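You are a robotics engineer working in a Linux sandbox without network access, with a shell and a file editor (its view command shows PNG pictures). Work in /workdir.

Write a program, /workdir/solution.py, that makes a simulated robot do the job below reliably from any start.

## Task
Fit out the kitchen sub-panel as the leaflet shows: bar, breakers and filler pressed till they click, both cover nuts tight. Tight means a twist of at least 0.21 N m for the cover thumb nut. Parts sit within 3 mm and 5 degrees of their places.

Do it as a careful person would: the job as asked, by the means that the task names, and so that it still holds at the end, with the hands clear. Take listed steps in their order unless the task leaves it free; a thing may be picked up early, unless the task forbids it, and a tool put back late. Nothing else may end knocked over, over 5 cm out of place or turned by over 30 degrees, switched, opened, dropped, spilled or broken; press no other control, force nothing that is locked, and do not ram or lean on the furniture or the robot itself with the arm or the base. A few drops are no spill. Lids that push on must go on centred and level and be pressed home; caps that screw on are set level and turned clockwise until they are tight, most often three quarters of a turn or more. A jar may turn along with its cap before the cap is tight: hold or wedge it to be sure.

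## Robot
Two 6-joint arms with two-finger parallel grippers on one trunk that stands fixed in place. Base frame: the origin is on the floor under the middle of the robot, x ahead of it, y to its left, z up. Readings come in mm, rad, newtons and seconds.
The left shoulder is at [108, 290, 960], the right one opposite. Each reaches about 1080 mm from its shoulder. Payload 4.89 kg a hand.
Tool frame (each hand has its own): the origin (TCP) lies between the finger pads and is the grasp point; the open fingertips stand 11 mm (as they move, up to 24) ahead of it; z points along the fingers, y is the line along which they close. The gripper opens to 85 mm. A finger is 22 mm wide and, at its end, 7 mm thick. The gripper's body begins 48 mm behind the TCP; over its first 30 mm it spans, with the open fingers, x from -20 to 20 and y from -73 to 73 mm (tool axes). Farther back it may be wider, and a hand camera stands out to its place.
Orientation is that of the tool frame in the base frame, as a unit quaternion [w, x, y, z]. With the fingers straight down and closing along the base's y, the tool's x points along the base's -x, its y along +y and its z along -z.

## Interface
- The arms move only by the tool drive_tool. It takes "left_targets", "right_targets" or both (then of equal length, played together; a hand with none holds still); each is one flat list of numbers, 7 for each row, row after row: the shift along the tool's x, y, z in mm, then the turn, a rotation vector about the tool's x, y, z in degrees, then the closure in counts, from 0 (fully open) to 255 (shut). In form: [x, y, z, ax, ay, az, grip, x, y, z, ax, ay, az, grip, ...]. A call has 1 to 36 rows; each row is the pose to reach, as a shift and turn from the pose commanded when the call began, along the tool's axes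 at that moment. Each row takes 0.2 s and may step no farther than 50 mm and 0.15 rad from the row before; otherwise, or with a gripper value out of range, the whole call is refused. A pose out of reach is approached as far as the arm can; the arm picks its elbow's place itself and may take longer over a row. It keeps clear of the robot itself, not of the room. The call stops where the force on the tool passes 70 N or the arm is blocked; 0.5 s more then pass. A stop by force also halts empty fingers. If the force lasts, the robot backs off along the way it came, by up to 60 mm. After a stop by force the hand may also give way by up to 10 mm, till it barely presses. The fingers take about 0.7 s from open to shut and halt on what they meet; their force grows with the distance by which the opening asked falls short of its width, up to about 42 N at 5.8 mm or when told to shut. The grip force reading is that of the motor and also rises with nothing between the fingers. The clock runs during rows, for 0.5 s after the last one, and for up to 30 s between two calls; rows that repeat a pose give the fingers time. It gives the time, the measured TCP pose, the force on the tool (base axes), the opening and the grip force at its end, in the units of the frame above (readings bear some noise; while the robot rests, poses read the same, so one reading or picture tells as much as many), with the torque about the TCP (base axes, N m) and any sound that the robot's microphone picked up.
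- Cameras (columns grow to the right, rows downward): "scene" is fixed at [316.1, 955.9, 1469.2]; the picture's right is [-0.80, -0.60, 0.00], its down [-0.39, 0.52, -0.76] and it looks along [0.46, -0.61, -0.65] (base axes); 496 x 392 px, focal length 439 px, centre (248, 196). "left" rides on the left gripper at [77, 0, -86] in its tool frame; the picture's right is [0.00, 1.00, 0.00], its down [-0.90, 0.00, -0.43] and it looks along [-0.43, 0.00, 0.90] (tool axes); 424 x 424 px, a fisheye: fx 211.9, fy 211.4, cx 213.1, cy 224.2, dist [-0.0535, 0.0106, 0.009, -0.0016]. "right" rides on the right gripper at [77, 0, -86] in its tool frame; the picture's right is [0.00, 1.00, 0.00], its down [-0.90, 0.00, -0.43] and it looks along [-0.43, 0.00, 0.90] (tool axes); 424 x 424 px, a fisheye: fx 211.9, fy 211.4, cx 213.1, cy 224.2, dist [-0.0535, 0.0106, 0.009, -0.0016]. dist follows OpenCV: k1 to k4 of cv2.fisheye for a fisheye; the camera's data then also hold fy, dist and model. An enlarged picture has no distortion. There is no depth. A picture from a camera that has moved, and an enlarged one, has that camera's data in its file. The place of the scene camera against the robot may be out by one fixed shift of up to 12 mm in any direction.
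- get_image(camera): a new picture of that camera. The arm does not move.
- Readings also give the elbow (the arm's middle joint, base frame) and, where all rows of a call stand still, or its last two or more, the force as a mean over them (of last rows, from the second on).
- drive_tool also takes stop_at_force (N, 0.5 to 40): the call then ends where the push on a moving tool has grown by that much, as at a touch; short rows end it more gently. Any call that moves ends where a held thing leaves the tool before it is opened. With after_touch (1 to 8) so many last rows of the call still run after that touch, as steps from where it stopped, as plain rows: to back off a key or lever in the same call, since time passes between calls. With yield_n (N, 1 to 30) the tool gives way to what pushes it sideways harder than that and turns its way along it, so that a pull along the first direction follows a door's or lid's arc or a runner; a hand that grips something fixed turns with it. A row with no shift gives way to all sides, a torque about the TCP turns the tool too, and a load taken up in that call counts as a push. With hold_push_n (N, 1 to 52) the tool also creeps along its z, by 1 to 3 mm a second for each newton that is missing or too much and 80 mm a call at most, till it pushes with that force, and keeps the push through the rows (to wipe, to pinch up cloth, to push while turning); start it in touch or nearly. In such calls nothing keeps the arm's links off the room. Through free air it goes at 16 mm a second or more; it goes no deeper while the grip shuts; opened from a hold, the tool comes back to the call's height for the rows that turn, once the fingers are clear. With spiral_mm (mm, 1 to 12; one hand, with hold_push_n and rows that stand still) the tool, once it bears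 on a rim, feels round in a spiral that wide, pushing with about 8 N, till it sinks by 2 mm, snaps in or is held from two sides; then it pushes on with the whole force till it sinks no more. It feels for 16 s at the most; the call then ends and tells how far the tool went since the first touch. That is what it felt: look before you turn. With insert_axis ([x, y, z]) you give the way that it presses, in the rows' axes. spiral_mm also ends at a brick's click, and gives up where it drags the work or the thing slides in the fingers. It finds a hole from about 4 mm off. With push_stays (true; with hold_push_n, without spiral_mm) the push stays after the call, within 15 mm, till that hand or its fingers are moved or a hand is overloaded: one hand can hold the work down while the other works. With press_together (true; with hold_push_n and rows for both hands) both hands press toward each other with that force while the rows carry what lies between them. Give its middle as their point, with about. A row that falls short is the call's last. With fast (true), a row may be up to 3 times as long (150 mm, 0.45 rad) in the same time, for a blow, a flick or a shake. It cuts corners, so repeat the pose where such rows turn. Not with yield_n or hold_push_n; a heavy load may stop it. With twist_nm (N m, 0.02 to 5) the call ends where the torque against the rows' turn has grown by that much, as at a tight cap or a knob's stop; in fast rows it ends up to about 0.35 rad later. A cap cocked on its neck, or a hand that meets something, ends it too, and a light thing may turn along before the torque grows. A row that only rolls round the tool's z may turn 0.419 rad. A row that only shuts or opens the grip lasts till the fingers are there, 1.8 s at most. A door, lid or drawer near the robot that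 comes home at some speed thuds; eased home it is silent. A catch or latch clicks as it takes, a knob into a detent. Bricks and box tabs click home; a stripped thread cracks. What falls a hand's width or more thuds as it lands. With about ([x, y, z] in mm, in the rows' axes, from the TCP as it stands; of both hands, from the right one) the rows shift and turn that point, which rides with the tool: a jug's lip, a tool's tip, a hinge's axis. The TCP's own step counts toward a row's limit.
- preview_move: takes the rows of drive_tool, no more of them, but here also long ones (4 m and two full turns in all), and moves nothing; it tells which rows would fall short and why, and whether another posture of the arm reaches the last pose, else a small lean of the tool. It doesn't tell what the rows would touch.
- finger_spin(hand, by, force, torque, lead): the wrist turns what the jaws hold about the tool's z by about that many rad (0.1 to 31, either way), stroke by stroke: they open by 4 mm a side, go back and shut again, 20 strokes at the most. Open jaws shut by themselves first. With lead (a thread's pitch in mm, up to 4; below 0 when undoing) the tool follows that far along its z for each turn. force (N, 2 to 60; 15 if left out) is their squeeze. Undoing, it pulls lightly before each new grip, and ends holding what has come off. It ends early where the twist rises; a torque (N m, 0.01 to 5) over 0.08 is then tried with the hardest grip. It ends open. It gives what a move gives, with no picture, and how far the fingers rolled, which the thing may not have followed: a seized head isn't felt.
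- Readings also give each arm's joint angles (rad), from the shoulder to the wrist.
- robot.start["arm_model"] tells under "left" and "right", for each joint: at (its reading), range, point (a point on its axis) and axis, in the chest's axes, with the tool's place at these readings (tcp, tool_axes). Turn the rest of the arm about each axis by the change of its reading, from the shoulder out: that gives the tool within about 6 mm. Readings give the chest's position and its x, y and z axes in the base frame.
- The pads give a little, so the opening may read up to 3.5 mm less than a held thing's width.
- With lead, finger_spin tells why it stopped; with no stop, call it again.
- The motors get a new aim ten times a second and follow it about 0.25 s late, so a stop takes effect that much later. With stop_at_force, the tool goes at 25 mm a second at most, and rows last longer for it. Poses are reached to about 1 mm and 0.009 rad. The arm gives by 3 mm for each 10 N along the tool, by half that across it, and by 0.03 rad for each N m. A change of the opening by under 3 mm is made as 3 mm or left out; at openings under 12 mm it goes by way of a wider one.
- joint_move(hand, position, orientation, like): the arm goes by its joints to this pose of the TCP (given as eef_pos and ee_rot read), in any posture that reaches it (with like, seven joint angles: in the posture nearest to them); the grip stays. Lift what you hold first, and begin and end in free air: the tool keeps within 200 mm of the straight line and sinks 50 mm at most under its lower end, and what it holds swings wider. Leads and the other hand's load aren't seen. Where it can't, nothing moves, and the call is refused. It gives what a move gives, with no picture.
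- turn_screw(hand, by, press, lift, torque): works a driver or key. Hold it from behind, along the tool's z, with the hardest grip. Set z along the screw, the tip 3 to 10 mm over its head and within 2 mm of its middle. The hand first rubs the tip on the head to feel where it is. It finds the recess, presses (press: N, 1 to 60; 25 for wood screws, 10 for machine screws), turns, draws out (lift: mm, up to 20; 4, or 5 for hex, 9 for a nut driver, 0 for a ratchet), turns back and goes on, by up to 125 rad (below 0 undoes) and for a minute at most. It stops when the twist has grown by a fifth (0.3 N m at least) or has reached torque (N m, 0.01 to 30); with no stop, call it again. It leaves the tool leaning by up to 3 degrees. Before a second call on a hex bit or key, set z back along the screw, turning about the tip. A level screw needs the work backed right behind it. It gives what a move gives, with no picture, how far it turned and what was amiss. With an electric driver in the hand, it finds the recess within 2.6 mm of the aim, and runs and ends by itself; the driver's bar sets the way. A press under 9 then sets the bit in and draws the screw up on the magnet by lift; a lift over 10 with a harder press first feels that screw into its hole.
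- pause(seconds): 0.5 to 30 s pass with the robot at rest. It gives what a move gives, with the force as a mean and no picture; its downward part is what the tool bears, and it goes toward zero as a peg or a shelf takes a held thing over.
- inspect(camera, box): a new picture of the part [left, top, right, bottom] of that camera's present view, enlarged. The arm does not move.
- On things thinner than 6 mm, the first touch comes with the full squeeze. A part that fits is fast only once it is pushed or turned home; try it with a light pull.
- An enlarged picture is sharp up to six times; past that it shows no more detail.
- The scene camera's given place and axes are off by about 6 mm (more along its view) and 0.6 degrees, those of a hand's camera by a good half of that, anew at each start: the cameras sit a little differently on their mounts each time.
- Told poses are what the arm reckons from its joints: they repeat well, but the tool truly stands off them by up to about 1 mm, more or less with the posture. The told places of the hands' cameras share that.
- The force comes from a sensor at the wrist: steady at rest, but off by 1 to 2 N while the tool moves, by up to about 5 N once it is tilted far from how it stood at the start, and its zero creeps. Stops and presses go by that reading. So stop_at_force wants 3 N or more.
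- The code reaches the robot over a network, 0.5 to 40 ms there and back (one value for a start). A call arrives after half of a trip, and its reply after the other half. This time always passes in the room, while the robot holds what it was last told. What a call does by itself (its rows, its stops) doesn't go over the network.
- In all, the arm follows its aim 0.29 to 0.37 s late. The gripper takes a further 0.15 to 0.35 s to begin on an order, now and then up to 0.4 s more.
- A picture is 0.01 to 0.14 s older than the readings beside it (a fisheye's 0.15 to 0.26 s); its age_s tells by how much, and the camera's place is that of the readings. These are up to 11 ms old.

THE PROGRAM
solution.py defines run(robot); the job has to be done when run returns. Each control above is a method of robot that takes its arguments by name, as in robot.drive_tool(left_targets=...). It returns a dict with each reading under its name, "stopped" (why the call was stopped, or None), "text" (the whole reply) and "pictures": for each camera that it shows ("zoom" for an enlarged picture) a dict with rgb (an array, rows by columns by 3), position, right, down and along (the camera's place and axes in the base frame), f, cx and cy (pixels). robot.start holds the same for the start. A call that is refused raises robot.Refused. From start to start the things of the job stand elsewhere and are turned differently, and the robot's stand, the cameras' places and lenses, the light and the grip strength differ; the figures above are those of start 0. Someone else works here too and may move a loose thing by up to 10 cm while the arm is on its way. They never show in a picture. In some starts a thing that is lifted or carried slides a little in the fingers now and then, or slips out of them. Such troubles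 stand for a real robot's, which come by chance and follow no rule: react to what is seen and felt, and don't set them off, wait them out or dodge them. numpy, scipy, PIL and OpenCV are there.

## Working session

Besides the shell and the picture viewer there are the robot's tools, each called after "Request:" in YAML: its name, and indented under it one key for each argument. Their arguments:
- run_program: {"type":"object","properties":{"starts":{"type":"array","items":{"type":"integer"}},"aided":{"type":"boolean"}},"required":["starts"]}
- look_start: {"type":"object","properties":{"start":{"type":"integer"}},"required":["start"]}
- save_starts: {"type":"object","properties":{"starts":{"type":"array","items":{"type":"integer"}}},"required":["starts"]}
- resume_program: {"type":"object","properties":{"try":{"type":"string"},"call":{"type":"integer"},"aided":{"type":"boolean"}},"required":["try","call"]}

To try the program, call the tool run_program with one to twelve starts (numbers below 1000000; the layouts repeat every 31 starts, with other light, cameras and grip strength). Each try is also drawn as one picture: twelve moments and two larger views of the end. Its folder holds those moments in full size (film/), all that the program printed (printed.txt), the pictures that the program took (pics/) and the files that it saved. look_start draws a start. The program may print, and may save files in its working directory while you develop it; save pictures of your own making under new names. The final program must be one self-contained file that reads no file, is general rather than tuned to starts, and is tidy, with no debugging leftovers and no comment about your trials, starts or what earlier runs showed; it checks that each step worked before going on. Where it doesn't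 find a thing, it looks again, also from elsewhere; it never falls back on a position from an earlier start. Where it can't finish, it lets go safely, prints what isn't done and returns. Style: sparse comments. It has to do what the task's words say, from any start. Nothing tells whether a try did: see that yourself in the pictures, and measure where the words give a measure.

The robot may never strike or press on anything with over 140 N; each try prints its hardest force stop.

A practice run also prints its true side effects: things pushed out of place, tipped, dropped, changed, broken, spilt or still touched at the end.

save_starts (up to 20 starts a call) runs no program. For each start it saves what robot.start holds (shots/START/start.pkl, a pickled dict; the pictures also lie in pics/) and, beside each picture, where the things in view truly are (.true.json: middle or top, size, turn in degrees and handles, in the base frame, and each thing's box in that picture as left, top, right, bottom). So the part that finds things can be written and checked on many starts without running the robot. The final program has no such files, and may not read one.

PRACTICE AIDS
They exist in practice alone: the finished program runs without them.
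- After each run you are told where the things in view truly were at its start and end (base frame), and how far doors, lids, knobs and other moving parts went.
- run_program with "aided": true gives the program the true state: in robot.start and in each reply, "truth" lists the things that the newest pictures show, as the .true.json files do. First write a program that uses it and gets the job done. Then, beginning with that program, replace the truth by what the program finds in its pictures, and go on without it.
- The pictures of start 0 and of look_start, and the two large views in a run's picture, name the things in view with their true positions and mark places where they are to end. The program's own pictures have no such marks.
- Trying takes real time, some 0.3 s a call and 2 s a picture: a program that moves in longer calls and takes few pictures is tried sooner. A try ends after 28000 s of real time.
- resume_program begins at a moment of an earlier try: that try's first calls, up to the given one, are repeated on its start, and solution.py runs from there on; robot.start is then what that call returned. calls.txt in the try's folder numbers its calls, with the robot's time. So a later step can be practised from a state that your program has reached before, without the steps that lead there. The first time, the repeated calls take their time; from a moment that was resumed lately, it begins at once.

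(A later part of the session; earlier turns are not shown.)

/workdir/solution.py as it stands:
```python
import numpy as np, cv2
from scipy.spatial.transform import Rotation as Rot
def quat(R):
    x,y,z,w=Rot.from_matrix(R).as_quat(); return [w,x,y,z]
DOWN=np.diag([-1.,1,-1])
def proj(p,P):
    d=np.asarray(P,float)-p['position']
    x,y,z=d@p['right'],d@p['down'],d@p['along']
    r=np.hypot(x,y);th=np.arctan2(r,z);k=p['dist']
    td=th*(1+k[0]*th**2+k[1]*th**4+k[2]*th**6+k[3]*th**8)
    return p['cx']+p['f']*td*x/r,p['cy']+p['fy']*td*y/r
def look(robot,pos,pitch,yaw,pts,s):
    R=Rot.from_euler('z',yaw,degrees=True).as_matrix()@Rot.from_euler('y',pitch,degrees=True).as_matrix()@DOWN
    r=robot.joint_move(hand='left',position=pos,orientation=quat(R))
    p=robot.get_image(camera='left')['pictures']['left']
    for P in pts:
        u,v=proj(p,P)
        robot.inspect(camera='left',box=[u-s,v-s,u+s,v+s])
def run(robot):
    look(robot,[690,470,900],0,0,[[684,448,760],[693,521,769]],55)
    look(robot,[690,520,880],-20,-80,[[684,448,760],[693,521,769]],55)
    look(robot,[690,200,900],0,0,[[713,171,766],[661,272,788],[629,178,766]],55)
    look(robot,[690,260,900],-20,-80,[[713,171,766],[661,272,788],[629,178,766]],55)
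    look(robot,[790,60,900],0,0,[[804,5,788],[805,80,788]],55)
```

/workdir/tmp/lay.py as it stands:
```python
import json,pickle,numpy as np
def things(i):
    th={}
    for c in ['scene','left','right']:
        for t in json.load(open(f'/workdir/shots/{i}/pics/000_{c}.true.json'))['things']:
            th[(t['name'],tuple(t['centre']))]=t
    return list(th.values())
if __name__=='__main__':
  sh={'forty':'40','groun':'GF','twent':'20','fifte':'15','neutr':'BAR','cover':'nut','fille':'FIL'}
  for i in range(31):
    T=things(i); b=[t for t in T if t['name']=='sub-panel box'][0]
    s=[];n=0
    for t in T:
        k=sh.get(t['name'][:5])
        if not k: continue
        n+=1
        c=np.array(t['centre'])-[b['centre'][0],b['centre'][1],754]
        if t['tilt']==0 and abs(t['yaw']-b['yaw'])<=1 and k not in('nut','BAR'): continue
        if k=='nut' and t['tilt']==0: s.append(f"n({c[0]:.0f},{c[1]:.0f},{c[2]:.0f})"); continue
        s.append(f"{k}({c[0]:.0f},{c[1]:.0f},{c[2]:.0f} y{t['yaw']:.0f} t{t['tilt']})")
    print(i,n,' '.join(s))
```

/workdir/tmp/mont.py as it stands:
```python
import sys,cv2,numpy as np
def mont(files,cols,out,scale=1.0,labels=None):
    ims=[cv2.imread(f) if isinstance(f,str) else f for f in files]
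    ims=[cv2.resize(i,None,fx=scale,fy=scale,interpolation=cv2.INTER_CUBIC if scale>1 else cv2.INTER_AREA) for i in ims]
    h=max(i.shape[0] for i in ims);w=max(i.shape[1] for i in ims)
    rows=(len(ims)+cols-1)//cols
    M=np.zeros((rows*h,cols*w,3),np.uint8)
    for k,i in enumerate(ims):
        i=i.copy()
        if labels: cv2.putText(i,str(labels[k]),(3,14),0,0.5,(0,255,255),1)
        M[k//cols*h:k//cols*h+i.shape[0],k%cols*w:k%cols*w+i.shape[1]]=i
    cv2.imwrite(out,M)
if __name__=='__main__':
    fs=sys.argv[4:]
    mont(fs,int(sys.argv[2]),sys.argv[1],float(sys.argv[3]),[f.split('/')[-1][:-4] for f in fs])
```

View /workdir/tmp/m.png

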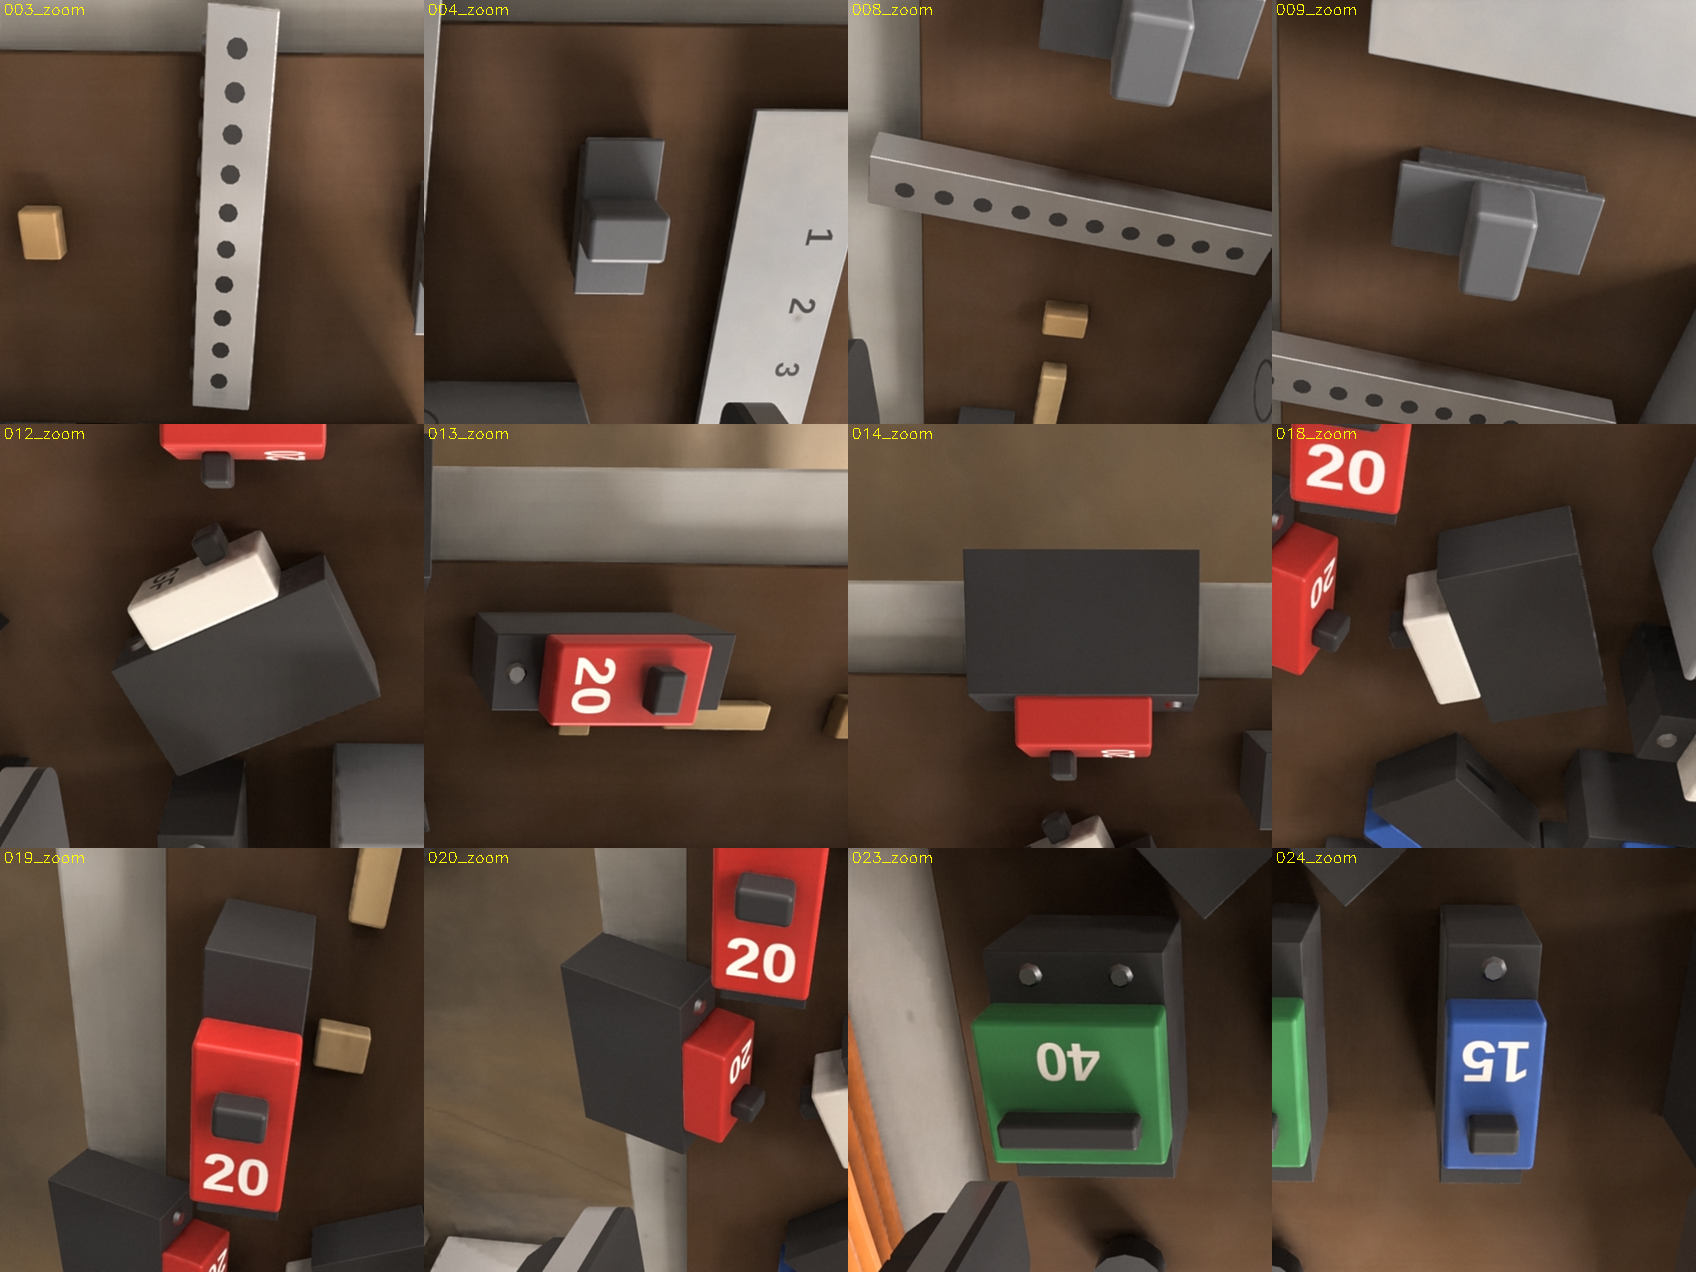

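```bash
cd /workdir; mkdir -p src
python3 -c "
import cv2,scipy,numpy;print(cv2.__version__,scipy.__version__,numpy.__version__)
import pkgutil;print([m.name for m in pkgutil.iter_modules() if 'site-packages' in str(m.module_finder)])"; which gcc cc g++
cat > tmp/dev0.py <<'E'
import numpy as np, cv2, time, os, pickle
from scipy.spatial.transform import Rotation as Rot
DOWN=np.diag([-1.,1,-1])
def rz(a): return Rot.from_euler('z',a,degrees=True).as_matrix()
def ry(a): return Rot.from_euler('y',a,degrees=True).as_matrix()
def rx(a): return Rot.from_euler('x',a,degrees=True).as_matrix()
def quat(R):
    x,y,z,w=Rot.from_matrix(R).as_quat(); return [w,x,y,z]
def unq(q): return Rot.from_quat([q[1],q[2],q[3],q[0]]).as_matrix()
CAMP=np.array([77,0,-86.]); CAMR=np.array([[0,1,0],[-.9026,0,-.4305],[-.4305,0,.9026]]).T
class H:
    def __init__(s,robot,hand):
        s.robot=robot;s.h=hand;s.r=robot.start;s.g=0;s.sync();s.log=[]
    def meas(s): return np.array(s.r[s.h+'_eef_pos']),unq(s.r[s.h+'_ee_rot'])
    def sync(s): s.p,s.R=s.meas()
    def go(s,p=None,R=None,g=None,step=40,hold=1,**kw):
        p=s.p if p is None else np.array(p,float); R=s.R if R is None else R
        if g is not None: s.g=g
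        d=s.R.T@(p-s.p); w=Rot.from_matrix(s.R.T@R).as_rotvec()
        n=max(1,int(np.ceil(max(np.linalg.norm(d)/step,np.linalg.norm(w)/.14))))
        rows=[]
        for i in list(range(1,n+1))+[n]*hold: rows+=list(d*i/n)+list(np.degrees(w)*i/n)+[s.g]
        t=time.time();t0=s.r['time']
        s.r=s.robot.drive_tool(**{s.h+'_targets':[float(x) for x in rows]},**kw)
        s.p,s.R=p,R
        mp,mR=s.meas()
        print(s.h,'go',np.round(p,1),'err',np.round(mp-p,1),np.round(np.degrees(Rot.from_matrix(mR@R.T).as_rotvec()),2),'F',s.r[s.h+'_force'],'w',s.r[s.h+'_grip_width'],s.r['stopped'],'real %.1f sim %.1f'%(time.time()-t,s.r['time']-t0),list(s.r.get('pictures',{})))
        if s.r['stopped']: s.sync()
        return s.r
    def zoom(s,P,half,tag=''):
        mp,mR=s.meas()
        d=CAMR.T@(mR.T@(np.array(P)-mp)-CAMP)
        c=s.robot.start['pictures'][s.h] if s.h in s.robot.start['pictures'] else dict(dist=[-.05,.01,.009,-.0016],cx=212,cy=212,f=212,fy=212)
        r=np.hypot(d[0],d[1])+1e-9;th=np.arctan2(r,d[2]);k=c['dist']
        td=th*(1+k[0]*th**2+k[1]*th**4+k[2]*th**6+k[3]*th**8)
        u,v=c['cx']+c['f']*td*d[0]/r,c['cy']+c['fy']*td*d[1]/r
        t=time.time()
        r=s.robot.inspect(camera=s.h,box=[float(x) for x in np.clip([u-half,v-half,u+half,v+half],0,423)])
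        z=dict(r['pictures']['zoom']);z.update(tag=tag,tp=r[s.h+'_eef_pos'],tq=r[s.h+'_ee_rot'],w=r[s.h+'_grip_width'],truth=r.get('truth'),hand=s.h,q=r[s.h+'_joint angles'])
        s.log.append(z); print(' zoom',len(s.log)-1,tag,'%.1fs'%(time.time()-t),z['f'])
        return z
    def view(s,P,dist,yaw,pitch,half,tag='',roll=0):
        R=rx(roll)@ry(pitch)@rz(yaw)@DOWN
        p=np.array(P)-R@(CAMP+CAMR@np.array([0,-.15,1])*dist)
        s.go(p,R,hold=2); return s.zoom(P,half,tag)
E
cat tmp/dev0.py > solution.py; cat >> solution.py <<'E'
def run(robot):
    print(os.getcwd(),os.cpu_count())
    L=H(robot,'left')
    B=np.array([857,359,780.])
    for dy in (90,-90):
      for yaw,pitch in ((0,0),(0,20),(90,0),(-90,0),(160,-15)):
        L.view(B+[10,dy,0],290,yaw,pitch,85,'box')
        L.zoom(B+[50,dy*1.2,20],40,'stud')
    for yaw,pitch in ((0,0),(0,20),(90,0),(-90,0)):
        L.view([812,653,770],330,yaw,pitch,100,'cover')
        L.zoom([812,653,770],50,'cover')
    pickle.dump(L.log,open('views.pkl','wb'))
E
```

```text
4.12.0 1.16.1 2.3.5
['OpenGL', 'PIL', 'absl', 'etils', 'fsspec', 'glfw', 'importlib_resources', 'mujoco', 'numpy', 'scipy', 'typing_extensions', 'zipp']which: no gcc in (/usr/local/sbin:/usr/local/bin:/usr/sbin:/usr/bin:/sbin:/bin)
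which: no cc in (/usr/local/sbin:/usr/local/bin:/usr/sbin:/usr/bin:/sbin:/bin)
which: no g++ in (/usr/local/sbin:/usr/local/bin:/usr/sbin:/usr/bin:/sbin:/bin)
```

Request:
run_program:
  starts: [0]
  aided: true

```text
start 0: the program crashed; ended at 3 s after 2 calls; force stops 0; side effects: none; picture: runs/006_start0/film.png
truly, at the start (base frame, mm): sub-panel box middle [857.0, 359.0, 791.0], turned -90.0 degrees; sub-panel cover middle [812.0, 653.0, 780.0], turned 0.0 degrees; forty amp breaker middle [804.0, 5.0, 788.0], turned -90.0 degrees; ground fault breaker middle [713.0, 171.0, 766.0], turned 26.0 degrees; twenty amp breaker middle [661.0, 272.0, 788.0], turned 0.0 degrees; fifteen amp breaker middle [805.0, 80.0, 788.0], turned -90.0 degrees; ground fault breaker middle [805.0, 160.0, 788.0], turned -90.0 degrees; twenty amp breaker middle [629.0, 178.0, 766.0], turned 180.0 degrees; twenty amp breaker middle [699.0, -17.0, 788.0], turned -90.0 degrees; fifteen amp breaker middle [713.0, 44.0, 766.0], turned 46.0 degrees; neutral bar middle [684.0, 448.0, 760.0], turned -5.0 degrees; cover thumb nut middle [1009.0, 110.0, 762.0], turned 177.0 degrees; filler plate middle [693.0, 521.0, 769.0], turned -90.0 degrees; cover thumb nut middle [909.0, 4.0, 762.0], turned -90.0 degrees; folded orange t-shirt middle [804.0, -231.0, 774.0], turned -89.0 degrees; folded orange t-shirt middle [813.0, -229.0, 754.0], turned -91.0 degrees
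truly, at the end (base frame, mm): sub-panel box middle [857.0, 359.0, 791.0], turned -90.0 degrees; sub-panel cover middle [812.0, 653.0, 780.0], turned 0.0 degrees; forty amp breaker middle [804.0, 5.0, 788.0], turned -90.0 degrees; ground fault breaker middle [713.0, 171.0, 766.0], turned 26.0 degrees; twenty amp breaker middle [661.0, 272.0, 788.0], turned 0.0 degrees; fifteen amp breaker middle [805.0, 80.0, 788.0], turned -90.0 degrees; ground fault breaker middle [805.0, 160.0, 788.0], turned -90.0 degrees; twenty amp breaker middle [629.0, 178.0, 766.0], turned 180.0 degrees; twenty amp breaker middle [699.0, -17.0, 788.0], turned -90.0 degrees; fifteen amp breaker middle [713.0, 44.0, 766.0], turned 46.0 degrees; neutral bar middle [684.0, 448.0, 760.0], turned -5.0 degrees; cover thumb nut middle [1009.0, 110.0, 762.0], turned 177.0 degrees; filler plate middle [693.0, 521.0, 769.0], turned -90.0 degrees; cover thumb nut middle [909.0, 4.0, 762.0], turned -90.0 degrees; panel layout board middle [899.0, 359.0, 755.0], turned -90.0 degrees; sub-panel leaflet middle [1063.0, 358.0, 887.0], turned -90.0 degrees
/workdir/runs/006_start0 2
left go [858.4 449.  974.5] err [-0.1  0.4  0. ] [ 0.    0.   -0.11] F [-0.4, 0.3, 0.0] w 85.2 None real 1.6 sim 2.6 []
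Traceback (most recent call last):
  File "solution.py", line 52, in run
    L.view(B+[10,dy,0],290,yaw,pitch,85,'box')
    ~~~~~~^^^^^^^^^^^^^^^^^^^^^^^^^^^^^^^^^^^^
  File "solution.py", line 45, in view
    s.go(p,R,hold=2); return s.zoom(P,half,tag)
                             ~~~~~~^^^^^^^^^^^^
  File "solution.py", line 39, in zoom
    z=dict(r['pictures']['zoom']);z.update(tag=tag,tp=r[s.h+'_eef_pos'],tq=r[s.h+'_ee_rot'],w=r[s.h+'_grip_width'],truth=r.get('truth'),hand=s.h,q=r[s.h+'_joint angles'])
                                                      ~^^^^^^^^^^^^^^^^
KeyError: 'left_eef_pos'
```

```bash
cd /workdir; sed -i "s/z=dict(r\['pictures'\]\['zoom'\]);z.update/z=dict(r['pictures']['zoom']);tr=r.get('truth');r=s.r;z.update/; s/truth=r.get('truth'),hand/truth=tr,hand/" tmp/dev0.py solution.py
```

```text
(no output)
```

Request:
run_program:
  starts: [0]
  aided: true

```text
start 0: the program ran to its end; ended at 34 s after 42 calls; force stops 0; side effects: none; picture: runs/007_start0/film.png
truly, at the start (base frame, mm): sub-panel box middle [857.0, 359.0, 791.0], turned -90.0 degrees; sub-panel cover middle [812.0, 653.0, 780.0], turned 0.0 degrees; forty amp breaker middle [804.0, 5.0, 788.0], turned -90.0 degrees; ground fault breaker middle [713.0, 171.0, 766.0], turned 26.0 degrees; twenty amp breaker middle [661.0, 272.0, 788.0], turned 0.0 degrees; fifteen amp breaker middle [805.0, 80.0, 788.0], turned -90.0 degrees; ground fault breaker middle [805.0, 160.0, 788.0], turned -90.0 degrees; twenty amp breaker middle [629.0, 178.0, 766.0], turned 180.0 degrees; twenty amp breaker middle [699.0, -17.0, 788.0], turned -90.0 degrees; fifteen amp breaker middle [713.0, 44.0, 766.0], turned 46.0 degrees; neutral bar middle [684.0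, 448.0, 760.0], turned -5.0 degrees; cover thumb nut middle [1009.0, 110.0, 762.0], turned 177.0 degrees; filler plate middle [693.0, 521.0, 769.0], turned -90.0 degrees; cover thumb nut middle [909.0, 4.0, 762.0], turned -90.0 degrees; folded orange t-shirt middle [804.0, -231.0, 774.0], turned -89.0 degrees; folded orange t-shirt middle [813.0, -229.0, 754.0], turned -91.0 degrees
truly, at the end (base frame, mm): sub-panel box middle [857.0, 359.0, 791.0], turned -90.0 degrees; sub-panel cover middle [812.0, 653.0, 780.0], turned 0.0 degrees; forty amp breaker middle [804.0, 5.0, 788.0], turned -90.0 degrees; ground fault breaker middle [713.0, 171.0, 766.0], turned 26.0 degrees; twenty amp breaker middle [661.0, 272.0, 788.0], turned 0.0 degrees; fifteen amp breaker middle [805.0, 80.0, 788.0], turned -90.0 degrees; ground fault breaker middle [805.0, 160.0, 788.0], turned -90.0 degrees; twenty amp breaker middle [629.0, 178.0, 766.0], turned 180.0 degrees; twenty amp breaker middle [699.0, -17.0, 788.0], turned -90.0 degrees; fifteen amp breaker middle [713.0, 44.0, 766.0], turned 46.0 degrees; neutral bar middle [684.0, 448.0, 760.0], turned -5.0 degrees; cover thumb nut middle [1009.0, 110.0, 762.0], turned 177.0 degrees; filler plate middle [693.0, 521.0, 769.0], turned -90.0 degrees; cover thumb nut middle [909.0, 4.0, 762.0], turned -90.0 degrees; panel layout board middle [899.0, 359.0, 755.0], turned -90.0 degrees; sub-panel leaflet middle [1063.0, 358.0, 887.0], turned -90.0 degrees
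dir/runs/007_start0 2
left go [858.4 449.  974.5] err [-0.1  0.4  0. ] [ 0.    0.   -0.11] F [-0.4, 0.3, 0.0] w 85.2 None real 1.6 sim 2.6 []
 zoom 0 box 0.5s 430.0
 zoom 1 stud 0.5s 1078.4
left go [925.5 449.  965.7] err [-30.7   0.3   3.8] [ 0.   -9.33  0.  ] F [-0.5, 1.0, -0.2] w 85.2 None real 0.8 sim 1.1 []
 zoom 2 box 0.5s 430.2
 zoom 3 stud 0.4s 1076.7
left go [867.  440.4 974.5] err [-32.    0.7  -5.6] [ 0.08 -9.    0.16] F [0.6, 0.2, 1.1] w 85.2 None real 2.1 sim 3.4 []
 zoom 4 box 0.8s 429.7
 zoom 5 stud 0.5s 1042.9
left go [867.  457.6 974.5] err [-31.8   0.8  -5.8] [ 0.08 -9.16 -0.  ] F [-0.5, 0.0, 0.7] w 85.2 None real 3.7 sim 5.6 []
 zoom 6 box 0.7s 431.6
 zoom 7 stud 0.4s 1002.0
left go [824.5 446.1 969.9] err [-16.7   3.4  -8.4] [-7.47 -5.63 36.05] F [0.6, 0.0, 1.3] w 85.2 None real 1.8 sim 2.6 []
 zoom 8 box 0.5s 430.0
 zoom 9 stud 0.5s 958.6
left go [858.4 269.  974.5] err [-50.1 179.9 -13. ] [  28.48    1.15 -160.36] F [-0.1, 0.0, 1.0] w 85.2 None real 0.6 sim 0.8 []
 zoom 10 box 0.6s 275.0
 zoom 11 stud 0.6s 603.9
left go [925.5 269.  965.7] err [-174.8  160.8  -35. ] [  28.62    1.1  -160.63] F [-0.7, -0.5, 1.4] w 85.2 None real 1.0 sim 1.6 []
 zoom 12 box 0.5s 261.3
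 zoom 13 stud 0.5s 586.3
left go [867.  260.4 974.5] err [-68.7 193.6 -15.9] [  28.33    1.28 -160.51] F [-1.1, 0.7, 0.9] w 85.2 None real 2.2 sim 3.4 []
 zoom 14 box 0.6s 352.8
 zoom 15 stud 0.5s 866.1
left go [867.  277.6 974.5] err [-65.9 167.5 -16.2] [ 15.6  -14.2  -72.32] F [-0.4, 0.0, 0.5] w 85.2 None real 1.8 sim 3.0 []
 zoom 16 box 0.7s 277.1
 zoom 17 stud 0.5s 587.9
left go [824.5 266.1 969.9] err [-23.4 179.2 -11.4] [-7.29 -5.42 35.86] F [-0.5, 0.1, 0.6] w 85.2 None real 0.6 sim 0.8 []
 zoom 18 box 0.5s 277.1
 zoom 19 stud 0.5s 588.9
left go [ 791.6  653.  1003.2] err [   8.6 -208.6  -44.3] [  28.38    1.32 -160.71] F [-0.2, -0.3, 1.3] w 85.2 None real 0.6 sim 0.8 []
 zoom 20 cover 0.5s 156.9
 zoom 21 cover 0.5s 466.5
left go [872.6 653.  996.1] err [-142.9 -230.8  -72. ] [  28.63    1.29 -160.72] F [0.2, -1.1, 1.2] w 85.2 None real 1.0 sim 1.6 []
 zoom 22 cover 0.5s 161.8
 zoom 23 cover 0.4s 461.0
left go [ 812.   632.6 1003.2] err [ -36.1 -174.8  -52. ] [  28.81    1.75 -160.59] F [-1.2, -0.7, 0.2] w 85.2 None real 2.0 sim 3.4 []
 zoom 24 cover 0.7s 98.9
 zoom 25 cover 0.4s 331.5
left go [ 812.   673.4 1003.2] err [ -28.9 -236.4  -51.7] [ 16.23 -13.96 -72.75] F [-0.6, 0.6, 0.4] w 85.2 None real 1.9 sim 3.0 []
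 zoom 26 cover 0.4s 162.8
 zoom 27 cover 0.4s 441.4
```

```bash
cd /workdir; d=$(ls -d runs/* | tail -1); head -12 $d/printed.txt; python3 tmp/mont.py tmp/m.png 7 0.66 $d/pics/*zoom.png
```

```text
/workdir/runs/007_start0 2
left go [858.4 449.  974.5] err [-0.1  0.4  0. ] [ 0.    0.   -0.11] F [-0.4, 0.3, 0.0] w 85.2 None real 1.6 sim 2.6 []
 zoom 0 box 0.5s 430.0
 zoom 1 stud 0.5s 1078.4
left go [925.5 449.  965.7] err [-30.7   0.3   3.8] [ 0.   -9.33  0.  ] F [-0.5, 1.0, -0.2] w 85.2 None real 0.8 sim 1.1 []
 zoom 2 box 0.5s 430.2
 zoom 3 stud 0.4s 1076.7
left go [867.  440.4 974.5] err [-32.    0.7  -5.6] [ 0.08 -9.    0.16] F [0.6, 0.2, 1.1] w 85.2 None real 2.1 sim 3.4 []
 zoom 4 box 0.8s 429.7
 zoom 5 stud 0.5s 1042.9
left go [867.  457.6 974.5] err [-31.8   0.8  -5.8] [ 0.08 -9.16 -0.  ] F [-0.5, 0.0, 0.7] w 85.2 None real 3.7 sim 5.6 []
 zoom 6 box 0.7s 431.6
```

View /workdir/tmp/m.png

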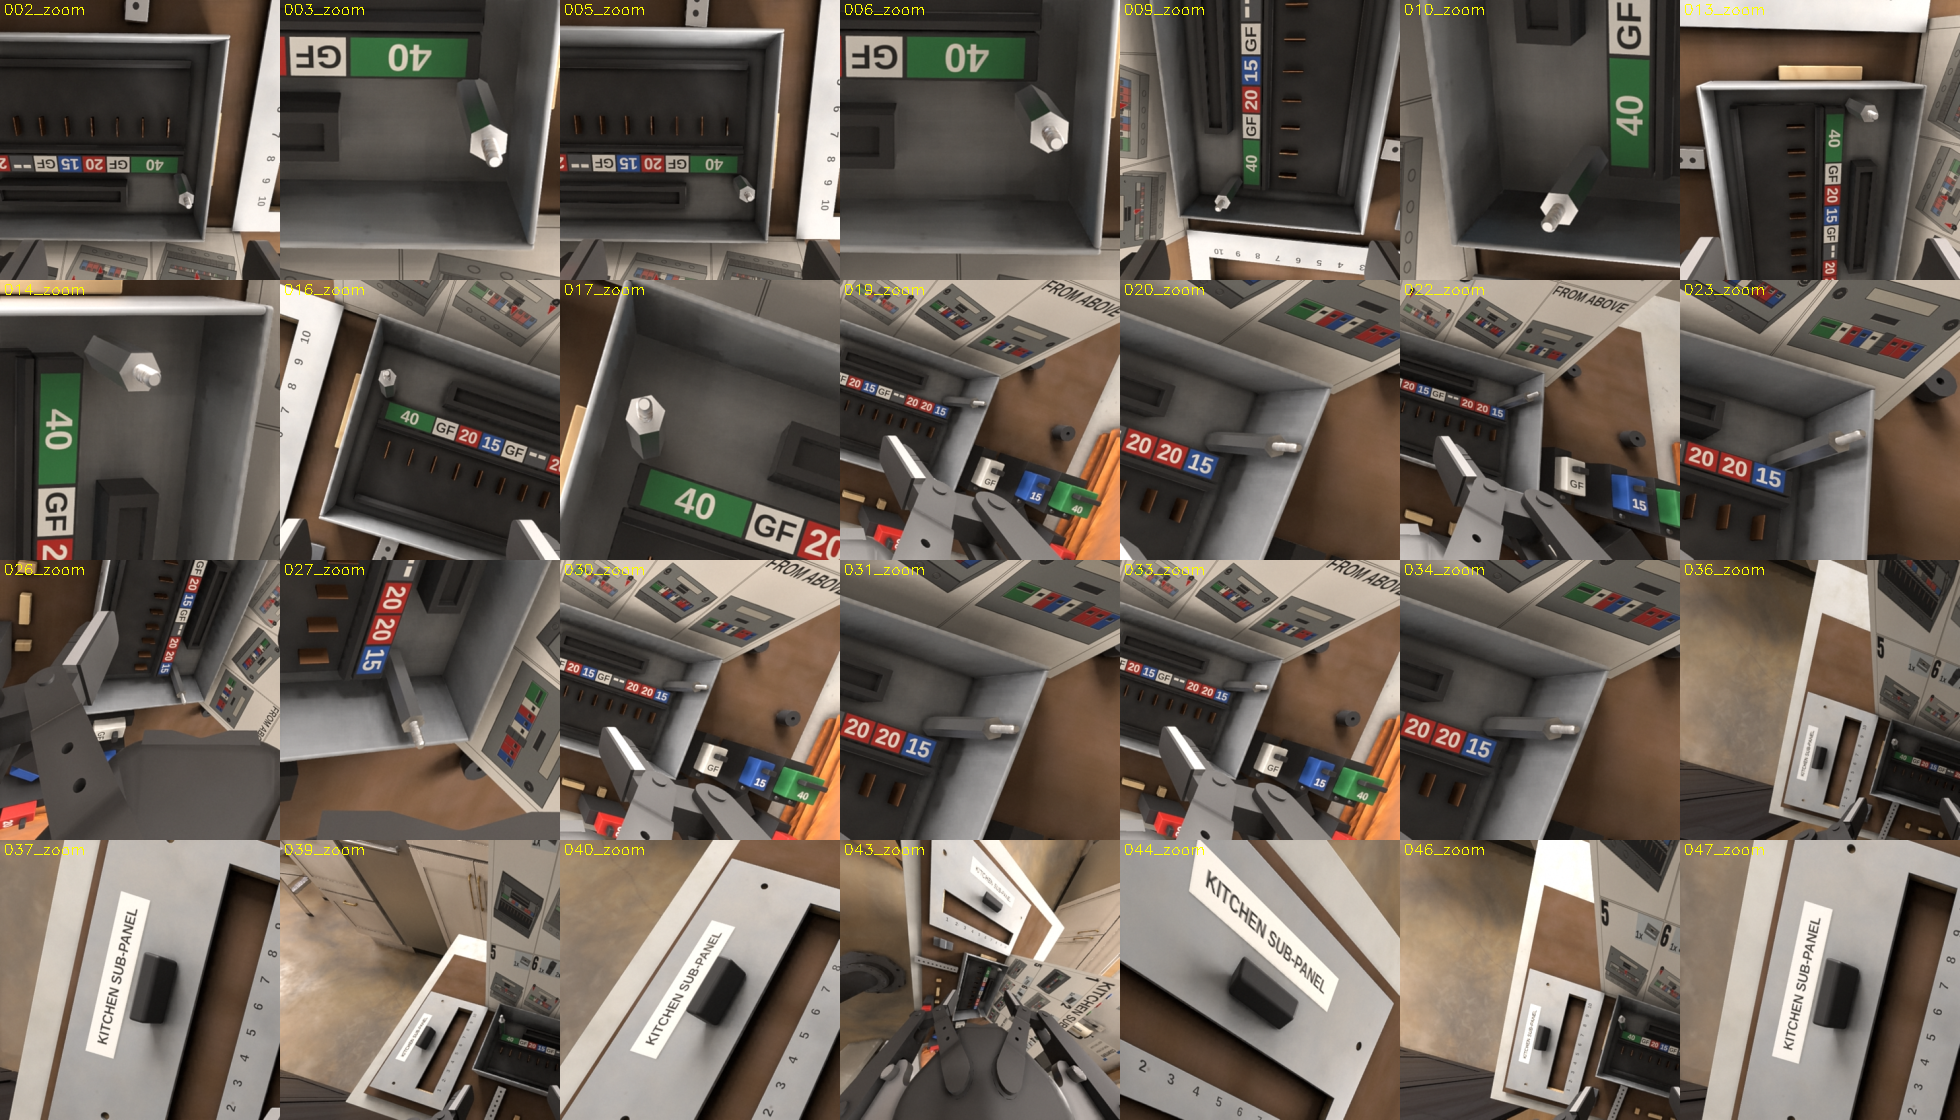

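```bash
cd /workdir; cat > src/a_geom.py <<'E'
"""Fits out the kitchen sub-panel: neutral bar, breakers, cover, filler plate, thumb nuts.

Lengths are in mm, angles in degrees unless named otherwise, poses are 4x4 matrices in the base frame.
"""
import itertools

import cv2
import numpy as np
from scipy.spatial.transform import Rotation

EX, EY, EZ = np.eye(3)
norm = np.linalg.norm


class Trouble(Exception):
    """A step did not work out."""


# ---------------------------------------------------------------- poses

def pose(p=(0, 0, 0), R=None):
    T = np.eye(4)
    T[:3, 3] = p
    if R is not None:
        T[:3, :3] = R
    return T


def shift(x=0.0, y=0.0, z=0.0):
    return pose((x, y, z))


def rotation(vector):
    return cv2.Rodrigues(np.asarray(vector, float))[0]


def rotvec(R):
    return Rotation.from_matrix(R[:3, :3]).as_rotvec()


def turn(axis, angle):
    return pose(R=rotation(np.asarray(axis, float) * np.radians(angle)))


def inv(T):
    R = T[:3, :3].T
    return pose(-R @ T[:3, 3], R)


def apply(T, points):
    return np.asarray(points, float) @ T[:3, :3].T + T[:3, 3]


def unit(v):
    return v / (norm(v, axis=-1, keepdims=True) + 1e-12)


def cross(a, b):
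    return np.array([a[1] * b[2] - a[2] * b[1], a[2] * b[0] - a[0] * b[2], a[0] * b[1] - a[1] * b[0]])


def frame(p, z, x):
    z = unit(np.asarray(z, float))
    x = unit(x - z * (x @ z))
    return pose(p, np.column_stack([x, cross(z, x), z]))


def angle_between(a, b):
    return np.degrees(np.arccos(np.clip(a @ b / (norm(a) * norm(b)), -1, 1)))


def gap(A, B):
    """Distance and angle between two poses."""
    cos = (np.sum(A[:3, :3] * B[:3, :3]) - 1) / 2
    return norm(A[:3, 3] - B[:3, 3]), np.degrees(np.arccos(np.clip(cos, -1, 1)))


def heading(T):
    return np.degrees(np.arctan2(T[1, 0], T[0, 0]))


def blend(A, B, s):
    R = A[:3, :3] @ rotation(s * rotvec(A[:3, :3].T @ B[:3, :3]))
    return pose(A[:3, 3] + s * (B[:3, 3] - A[:3, 3]), R)


DOWN = turn(EY, 180)


class Boxes:
    """A set of oriented boxes: middles c, axes R (as columns), half sizes h."""

    def __init__(self, c=(), R=(), h=()):
        self.c = np.reshape(np.asarray(c, float), (-1, 3))
        self.R = np.reshape(np.asarray(R, float), (-1, 3, 3))
        self.h = np.reshape(np.asarray(h, float), (-1, 3))

    @classmethod
    def spans(cls, rows):
        a = np.array([r[:6] for r in rows], float).reshape(-1, 3, 2)
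        return cls(a.mean(2), np.tile(np.eye(3), (len(a), 1, 1)), np.abs(a[:, :, 1] - a[:, :, 0]) / 2)

    @classmethod
    def rod(cls, a, b, side, half):
        T = frame((a + b) / 2, b - a, side)
        return cls(T[:3, 3], T[:3, :3], (half[0], half[1], norm(b - a) / 2))

    @classmethod
    def join(cls, sets):
        sets = list(sets) or [cls()]
        return cls(*(np.concatenate([getattr(s, k) for s in sets]) for k in "cRh"))

    def __add__(self, other):
        return Boxes.join([self, other])

    def __len__(self):
        return len(self.c)

    def __getitem__(self, i):
        return Boxes(self.c[i], self.R[i], self.h[i])

    def at(self, T):
        return Boxes(apply(T, self.c), T[:3, :3] @ self.R, self.h)

    def grown(self, by):
        return Boxes(self.c, self.R, np.maximum(self.h + by, 0.01))

    def corners(self):
        signs = np.array(list(itertools.product((-1, 1), repeat=3)))
        return (self.c[:, None] + (signs * self.h[:, None]) @ self.R.transpose(0, 2, 1)).reshape(-1, 3)

    def extents(self):
        return (np.abs(self.R) @ self.h[:, :, None])[:, :, 0]

    def clearance(self, other, far=15.0):
        """Least separation from the other boxes, at most far; below 0 where they overlap."""
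        d = other.c[None] - self.c[:, None]
        i, j = np.nonzero((np.abs(d) - self.extents()[:, None] - other.extents()[None]).max(2) < far)
        if not len(i):
            return far
        A, B = self.R[i].transpose(0, 2, 1), other.R[j].transpose(0, 2, 1)
        edge = np.cross(A[:, :, None], B[:, None]).reshape(-1, 9, 3)
        axes = np.concatenate([A, B, edge], 1)
        size = norm(axes, axis=2)
        apart = (np.abs(axes @ d[i, j][:, :, None]) - np.abs(axes @ self.R[i]) @ self.h[i][:, :, None]
                 - np.abs(axes @ other.R[j]) @ other.h[j][:, :, None])[:, :, 0]
        return min(far, np.where(size > 1e-3, apart / (size + 1e-12), -1e9).max(1).min())

    def hide(self, eye, points):
        """Which points lie behind a box as seen from the eye."""
        if not len(self) or not len(points):
            return np.zeros(len(points), bool)
        rays = points - eye
        middle = unit(unit(rays).mean(0))
        spread = np.arccos(np.clip((unit(rays) @ middle).min(), -1, 1))
        reach = norm(self.c - eye, axis=1)
        cone = np.arcsin(np.minimum(norm(self.h, axis=1) / reach, 1))
        off = np.arccos(np.clip((self.c - eye) @ middle / reach, -1, 1))
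        near = self[(off < spread + cone) | (cone > 1.57)]
        o = ((eye - near.c)[:, None] @ near.R)
        d = rays @ near.R + 1e-9
        t0, t1 = (-near.h[:, None] - o) / d, (near.h[:, None] - o) / d
        lo, hi = np.minimum(t0, t1), np.maximum(t0, t1)
        enter = np.maximum(np.maximum(lo[..., 0], lo[..., 1]), lo[..., 2])
        leave = np.minimum(np.minimum(hi[..., 0], hi[..., 1]), hi[..., 2])
        return ((enter < leave) & (enter < 1) & (leave > 0)).any(0)


E
cat > src/b_arm.py <<'E'
from a_geom import *  #DEV
# ---------------------------------------------------------------- the arms

class Kinematics:
    """Closed-form kinematics of one arm, elbow up and wrist outward."""

    def __init__(self, model, chest):
        p = np.array(model["point"])
        normal, tool = np.array(model["axis"][1]), np.array(model["tool_axes"][2])
        self.side = np.sign(p[0, 1])
        self.base = p[0] + chest
        self.upper, self.fore = norm(p[3] - p[1]), norm(p[4] - p[3])
        self.offset = (p[5] - p[0]) @ normal
        self.wrist = abs((p[6] - p[5]) @ np.array(model["axis"][5]))
        self.hand = (np.array(model["tcp"]) - p[5]) @ tool
        self.range = np.array(model["range"])[[0, 1, 3, 4, 5, 6]]

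    def solve(self, T, spare=6.0):
        """Joint angles (rad) for a tool pose, or None."""
        z = T[:3, 2]
        W = T[:3, 3] - self.hand * z - self.base
        r = np.hypot(W[0], W[1])
        if r < abs(self.offset) + 60:
            return None
        phi = np.arctan2(W[1], W[0]) - np.arcsin(self.offset / r)
        u, n = np.array([np.cos(phi), np.sin(phi), 0]), np.array([-np.sin(phi), np.cos(phi), 0])
        if abs(z @ n) > 0.94:
            return None
        e = unit(cross(z, n))
        out, up = (W - self.wrist * e) @ u, W[2] - self.wrist * e[2]
        d = np.hypot(out, up)
        if not 250 < d < self.upper + self.fore - spare:
            return None
        elbow = np.arccos((d * d - self.upper ** 2 - self.fore ** 2) / (2 * self.upper * self.fore))
        lift = np.arctan2(out, up) - np.arctan2(self.fore * np.sin(elbow), self.upper + self.fore * np.cos(elbow))
        pitch = lift + elbow - np.arctan2(-e[2], e @ u)
        roll = np.arctan2(-cross(e, T[:3, 0]) @ z, -e @ T[:3, 0])
        q = np.array([-self.side * phi, lift, elbow, pitch, np.pi / 2 + self.side * np.arcsin(z @ n), -self.side * roll])
        return q if np.all(q > self.range[:, 0] + 0.03) and np.all(q < self.range[:, 1] - 0.03) else None

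    def chain(self, q):
        """Tool pose, the arm plane's normal and the places of the joints."""
        phi = -self.side * q[0]
        u, n = np.array([np.cos(phi), np.sin(phi), 0]), np.array([-np.sin(phi), np.cos(phi), 0])
        elbow = self.base + self.upper * (u * np.sin(q[1]) + EZ * np.cos(q[1]))
        first = elbow + self.fore * (u * np.sin(q[1] + q[2]) + EZ * np.cos(q[1] + q[2]))
        a = q[1] + q[2] - q[3]
        e = u * np.cos(a) - EZ * np.sin(a)
        second = first + self.offset * n
        third = second + self.wrist * e
        lean = self.side * (q[4] - np.pi / 2)
        z = cross(n, e) * np.cos(lean) + n * np.sin(lean)
        x = -e * np.cos(q[5]) + self.side * cross(z, e) * np.sin(q[5])
        return frame(third + self.hand * z, z, x), n, e, (elbow, first, second, third)

    def links(self, q):
        T, n, e, (elbow, first, second, third) = self.chain(q)
        out = n * np.sign(self.offset)
        return Boxes.join([Boxes.rod(elbow, first, n, (48, 48)),
                           Boxes.rod(first - 62 * out, second, e, (42, 42)),
                           Boxes.rod(second - 62 * e, third, n, (42, 42)),
                           Boxes.rod(third - 62 * T[:3, 2], third + 100 * T[:3, 2], e, (42, 42))])


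def fingertip(width):
    """How far the fingertips stand ahead of the TCP at an opening."""
    return np.sqrt(57.5 ** 2 - (width / 2 - 5.7) ** 2) - 33


E
cat > tmp/dev.py <<'E'
import sys,time,pickle,os
sys.path.insert(0,'/workdir/src')
from b_arm import *
def unq(q): return Rotation.from_quat([q[1],q[2],q[3],q[0]]).as_matrix()
CAM=pose([77,0,-86.],np.array([[0,1,0],[-.9026,0,-.4305],[-.4305,0,.9026]]).T)
class H:
    def __init__(s,robot,hand,sh=None):
        s.robot=robot;s.h=hand;s.sh=sh or {'r':robot.start};s.g=0;s.log=[]
        st=robot.start if 'arm_model' in robot.start else pickle.load(open('/workdir/shots/0/start.pkl','rb'))
        s.K=Kinematics(st['arm_model'][hand],np.array([0,0,960.]))
        s.lens=st['pictures'][hand]; s.verbose=True
    @property
    def r(s): return s.sh['r']
    @property
    def T(s): return pose(s.r[s.h+'_eef_pos'],unq(s.r[s.h+'_ee_rot']))
    def rep(s,tag,T=None):
        r=s.r
        e='' if T is None else 'err %s %s'%(np.round(s.T[:3,3]-T[:3,3],1),np.round(np.degrees(rotvec(s.T@inv(T))),2))
        last=r['text'].split('\n'); extra=[l for l in last if not l.startswith(('left_','right_','chest','time'))]
        if s.verbose: print(s.h[0],tag,'t%.1f'%r['time'],r[s.h+'_eef_pos'],e,'F',r[s.h+'_force'],'M',r[s.h+'_ft_torque'],'w',r[s.h+'_grip_width'],r[s.h+'_gripper_force'],r['stopped'] or '',extra or '')
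    def rows(s,rel,g=None,tag='',T=None,**kw):
        if g is not None: s.g=g
        rows=[]
        for D in rel: rows+=list(D[:3,3])+list(np.degrees(rotvec(D)))+[s.g]
        s.sh['r']=s.robot.drive_tool(**{s.h+'_targets':[float(x) for x in rows]},**kw)
        s.rep(tag,T); return s.r
    def go(s,T,g=None,step=40,hold=1,tag='go',**kw):
        A=s.T;qa,qb=s.K.solve(A,0),s.K.solve(T,1)
        if qb is None: print('UNREACHABLE',T[:3,3]); return
        n=max(1,int(np.ceil(max(gap(A,T)[0]/step,np.abs(qb-qa)[[0,4,5]].sum()/.13,gap(A,T)[1]/7))))
        P=[]
        for i in range(1,n+1):
            X=s.K.chain(qa+(qb-qa)*i/n)[0] if gap(A,T)[1]>20 else blend(A,T,i/n)
            X[:3,3]=A[:3,3]+(T[:3,3]-A[:3,3])*i/n; P.append(X)
        P[-1]=T;P+=[T]*hold
        while P:
            A=s.T; s.rows([inv(A)@X for X in P[:34]],g,tag,P[:34][-1],**kw); P=P[34:]
        return s.r
    def rel(s,D,n=1,hold=1,tag='rel',**kw):
        return s.rows([blend(np.eye(4),D,i/n) for i in list(range(1,n+1))+[n]*hold],tag=tag,**kw)
    def grip(s,g): return s.rows([np.eye(4)],g=g,tag='grip')
    def zoom(s,P,half,tag=''):
        d=apply(inv(s.T@CAM),P);c=s.lens
        r=np.hypot(d[0],d[1])+1e-9;th=np.arctan2(r,d[2]);k=c['dist']
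        td=th*(1+k[0]*th**2+k[1]*th**4+k[2]*th**6+k[3]*th**8)
        u,v=c['cx']+c['f']*td*d[0]/r,c['cy']+c['fy']*td*d[1]/r
        r=s.robot.inspect(camera=s.h,box=[float(x) for x in np.clip([u-half,v-half,u+half,v+half],0,423)])
        z=dict(r['pictures']['zoom']);z.update(tag=tag,T=s.T,w=s.r[s.h+'_grip_width'],truth=r.get('truth'),hand=s.h,q=s.r[s.h+'_joint angles'])
        s.log.append(z); return z
    def view(s,P,dist,yaw,pitch,half,tag='',roll=0):
        T=turn(EX,roll)@turn(EY,pitch)@turn(EZ,yaw)@DOWN
        T[:3,3]=np.array(P)-apply(T@CAM,np.array([0,-.15,1])*dist)
        if s.go(T,hold=2) is not None: return s.zoom(P,half,tag)
E
cat > solution.py <<'E'
import sys; sys.path.insert(0,'/workdir/tmp')
from dev import *
def run(robot):
    L=H(robot,'left'); R=H(robot,'right',L.sh)
    print(L.K.solve(L.T),robot.start['left_joint angles'],R.K.solve(R.T),robot.start['right_joint angles'],vars(L.K))
    B=np.array([857,359,780.])
    for dy in (80,-80):
      for yaw,pitch,roll in ((0,0,0),(0,-25,0),(90,-10,0),(-90,-10,0),(170,-25,0),(0,-5,25),(0,-5,-25)):
        if L.view(B+[10,dy,0],290,yaw,pitch,85,'box',roll):
          L.zoom(B+[50,dy*1.3,20],40,'stud')
          L.zoom(B+[-30,dy*1.0,-10],45,'stab')
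    for yaw,pitch in ((0,0),(0,-25),(90,0),(-90,0),(170,-10)):
        if L.view([812,653,770],330,yaw,pitch,100,'cover'):
          for dx in (-100,0,100): L.zoom([812+dx,653,770],48,'cover')
    for P,tag in (([690,480,765],'barfil'),([680,310,765],'blocks'),([680,200,775],'brk'),([804,50,785],'brk2')):
      for yaw,pitch,roll in ((0,0,0),(0,-25,0),(90,0,10),(-90,0,-10),(175,-10,0),(0,30,0)):
        L.view(P,240,yaw,pitch,62,tag,roll)
    for yaw,pitch,roll in ((0,-10,0),(0,-35,0),(90,-15,10),(-90,-15,-10)):
        L.view([909,4,762],240,yaw,pitch,30,'nut',roll)
    L.go(shift(600,200,1000)@DOWN)
    for g in (0,60,120,180,220):
        L.grip(g); L.zoom(apply(L.T,[0,0,0]),110,'fingers')
    L.grip(0)
    R.go(frame([600,-100,1040],EY+.3*EX,EZ))
    for yaw in (0,90):
      L.go(shift(620,180,1000)@turn(EZ,yaw)@DOWN)
      for g in (0,120,220):
        L.grip(g); R.zoom(apply(L.T,[0,0,-50]),75,'other')
    pickle.dump(L.log+R.log,open('views.pkl','wb'))
E
```

```text
(no output)
```

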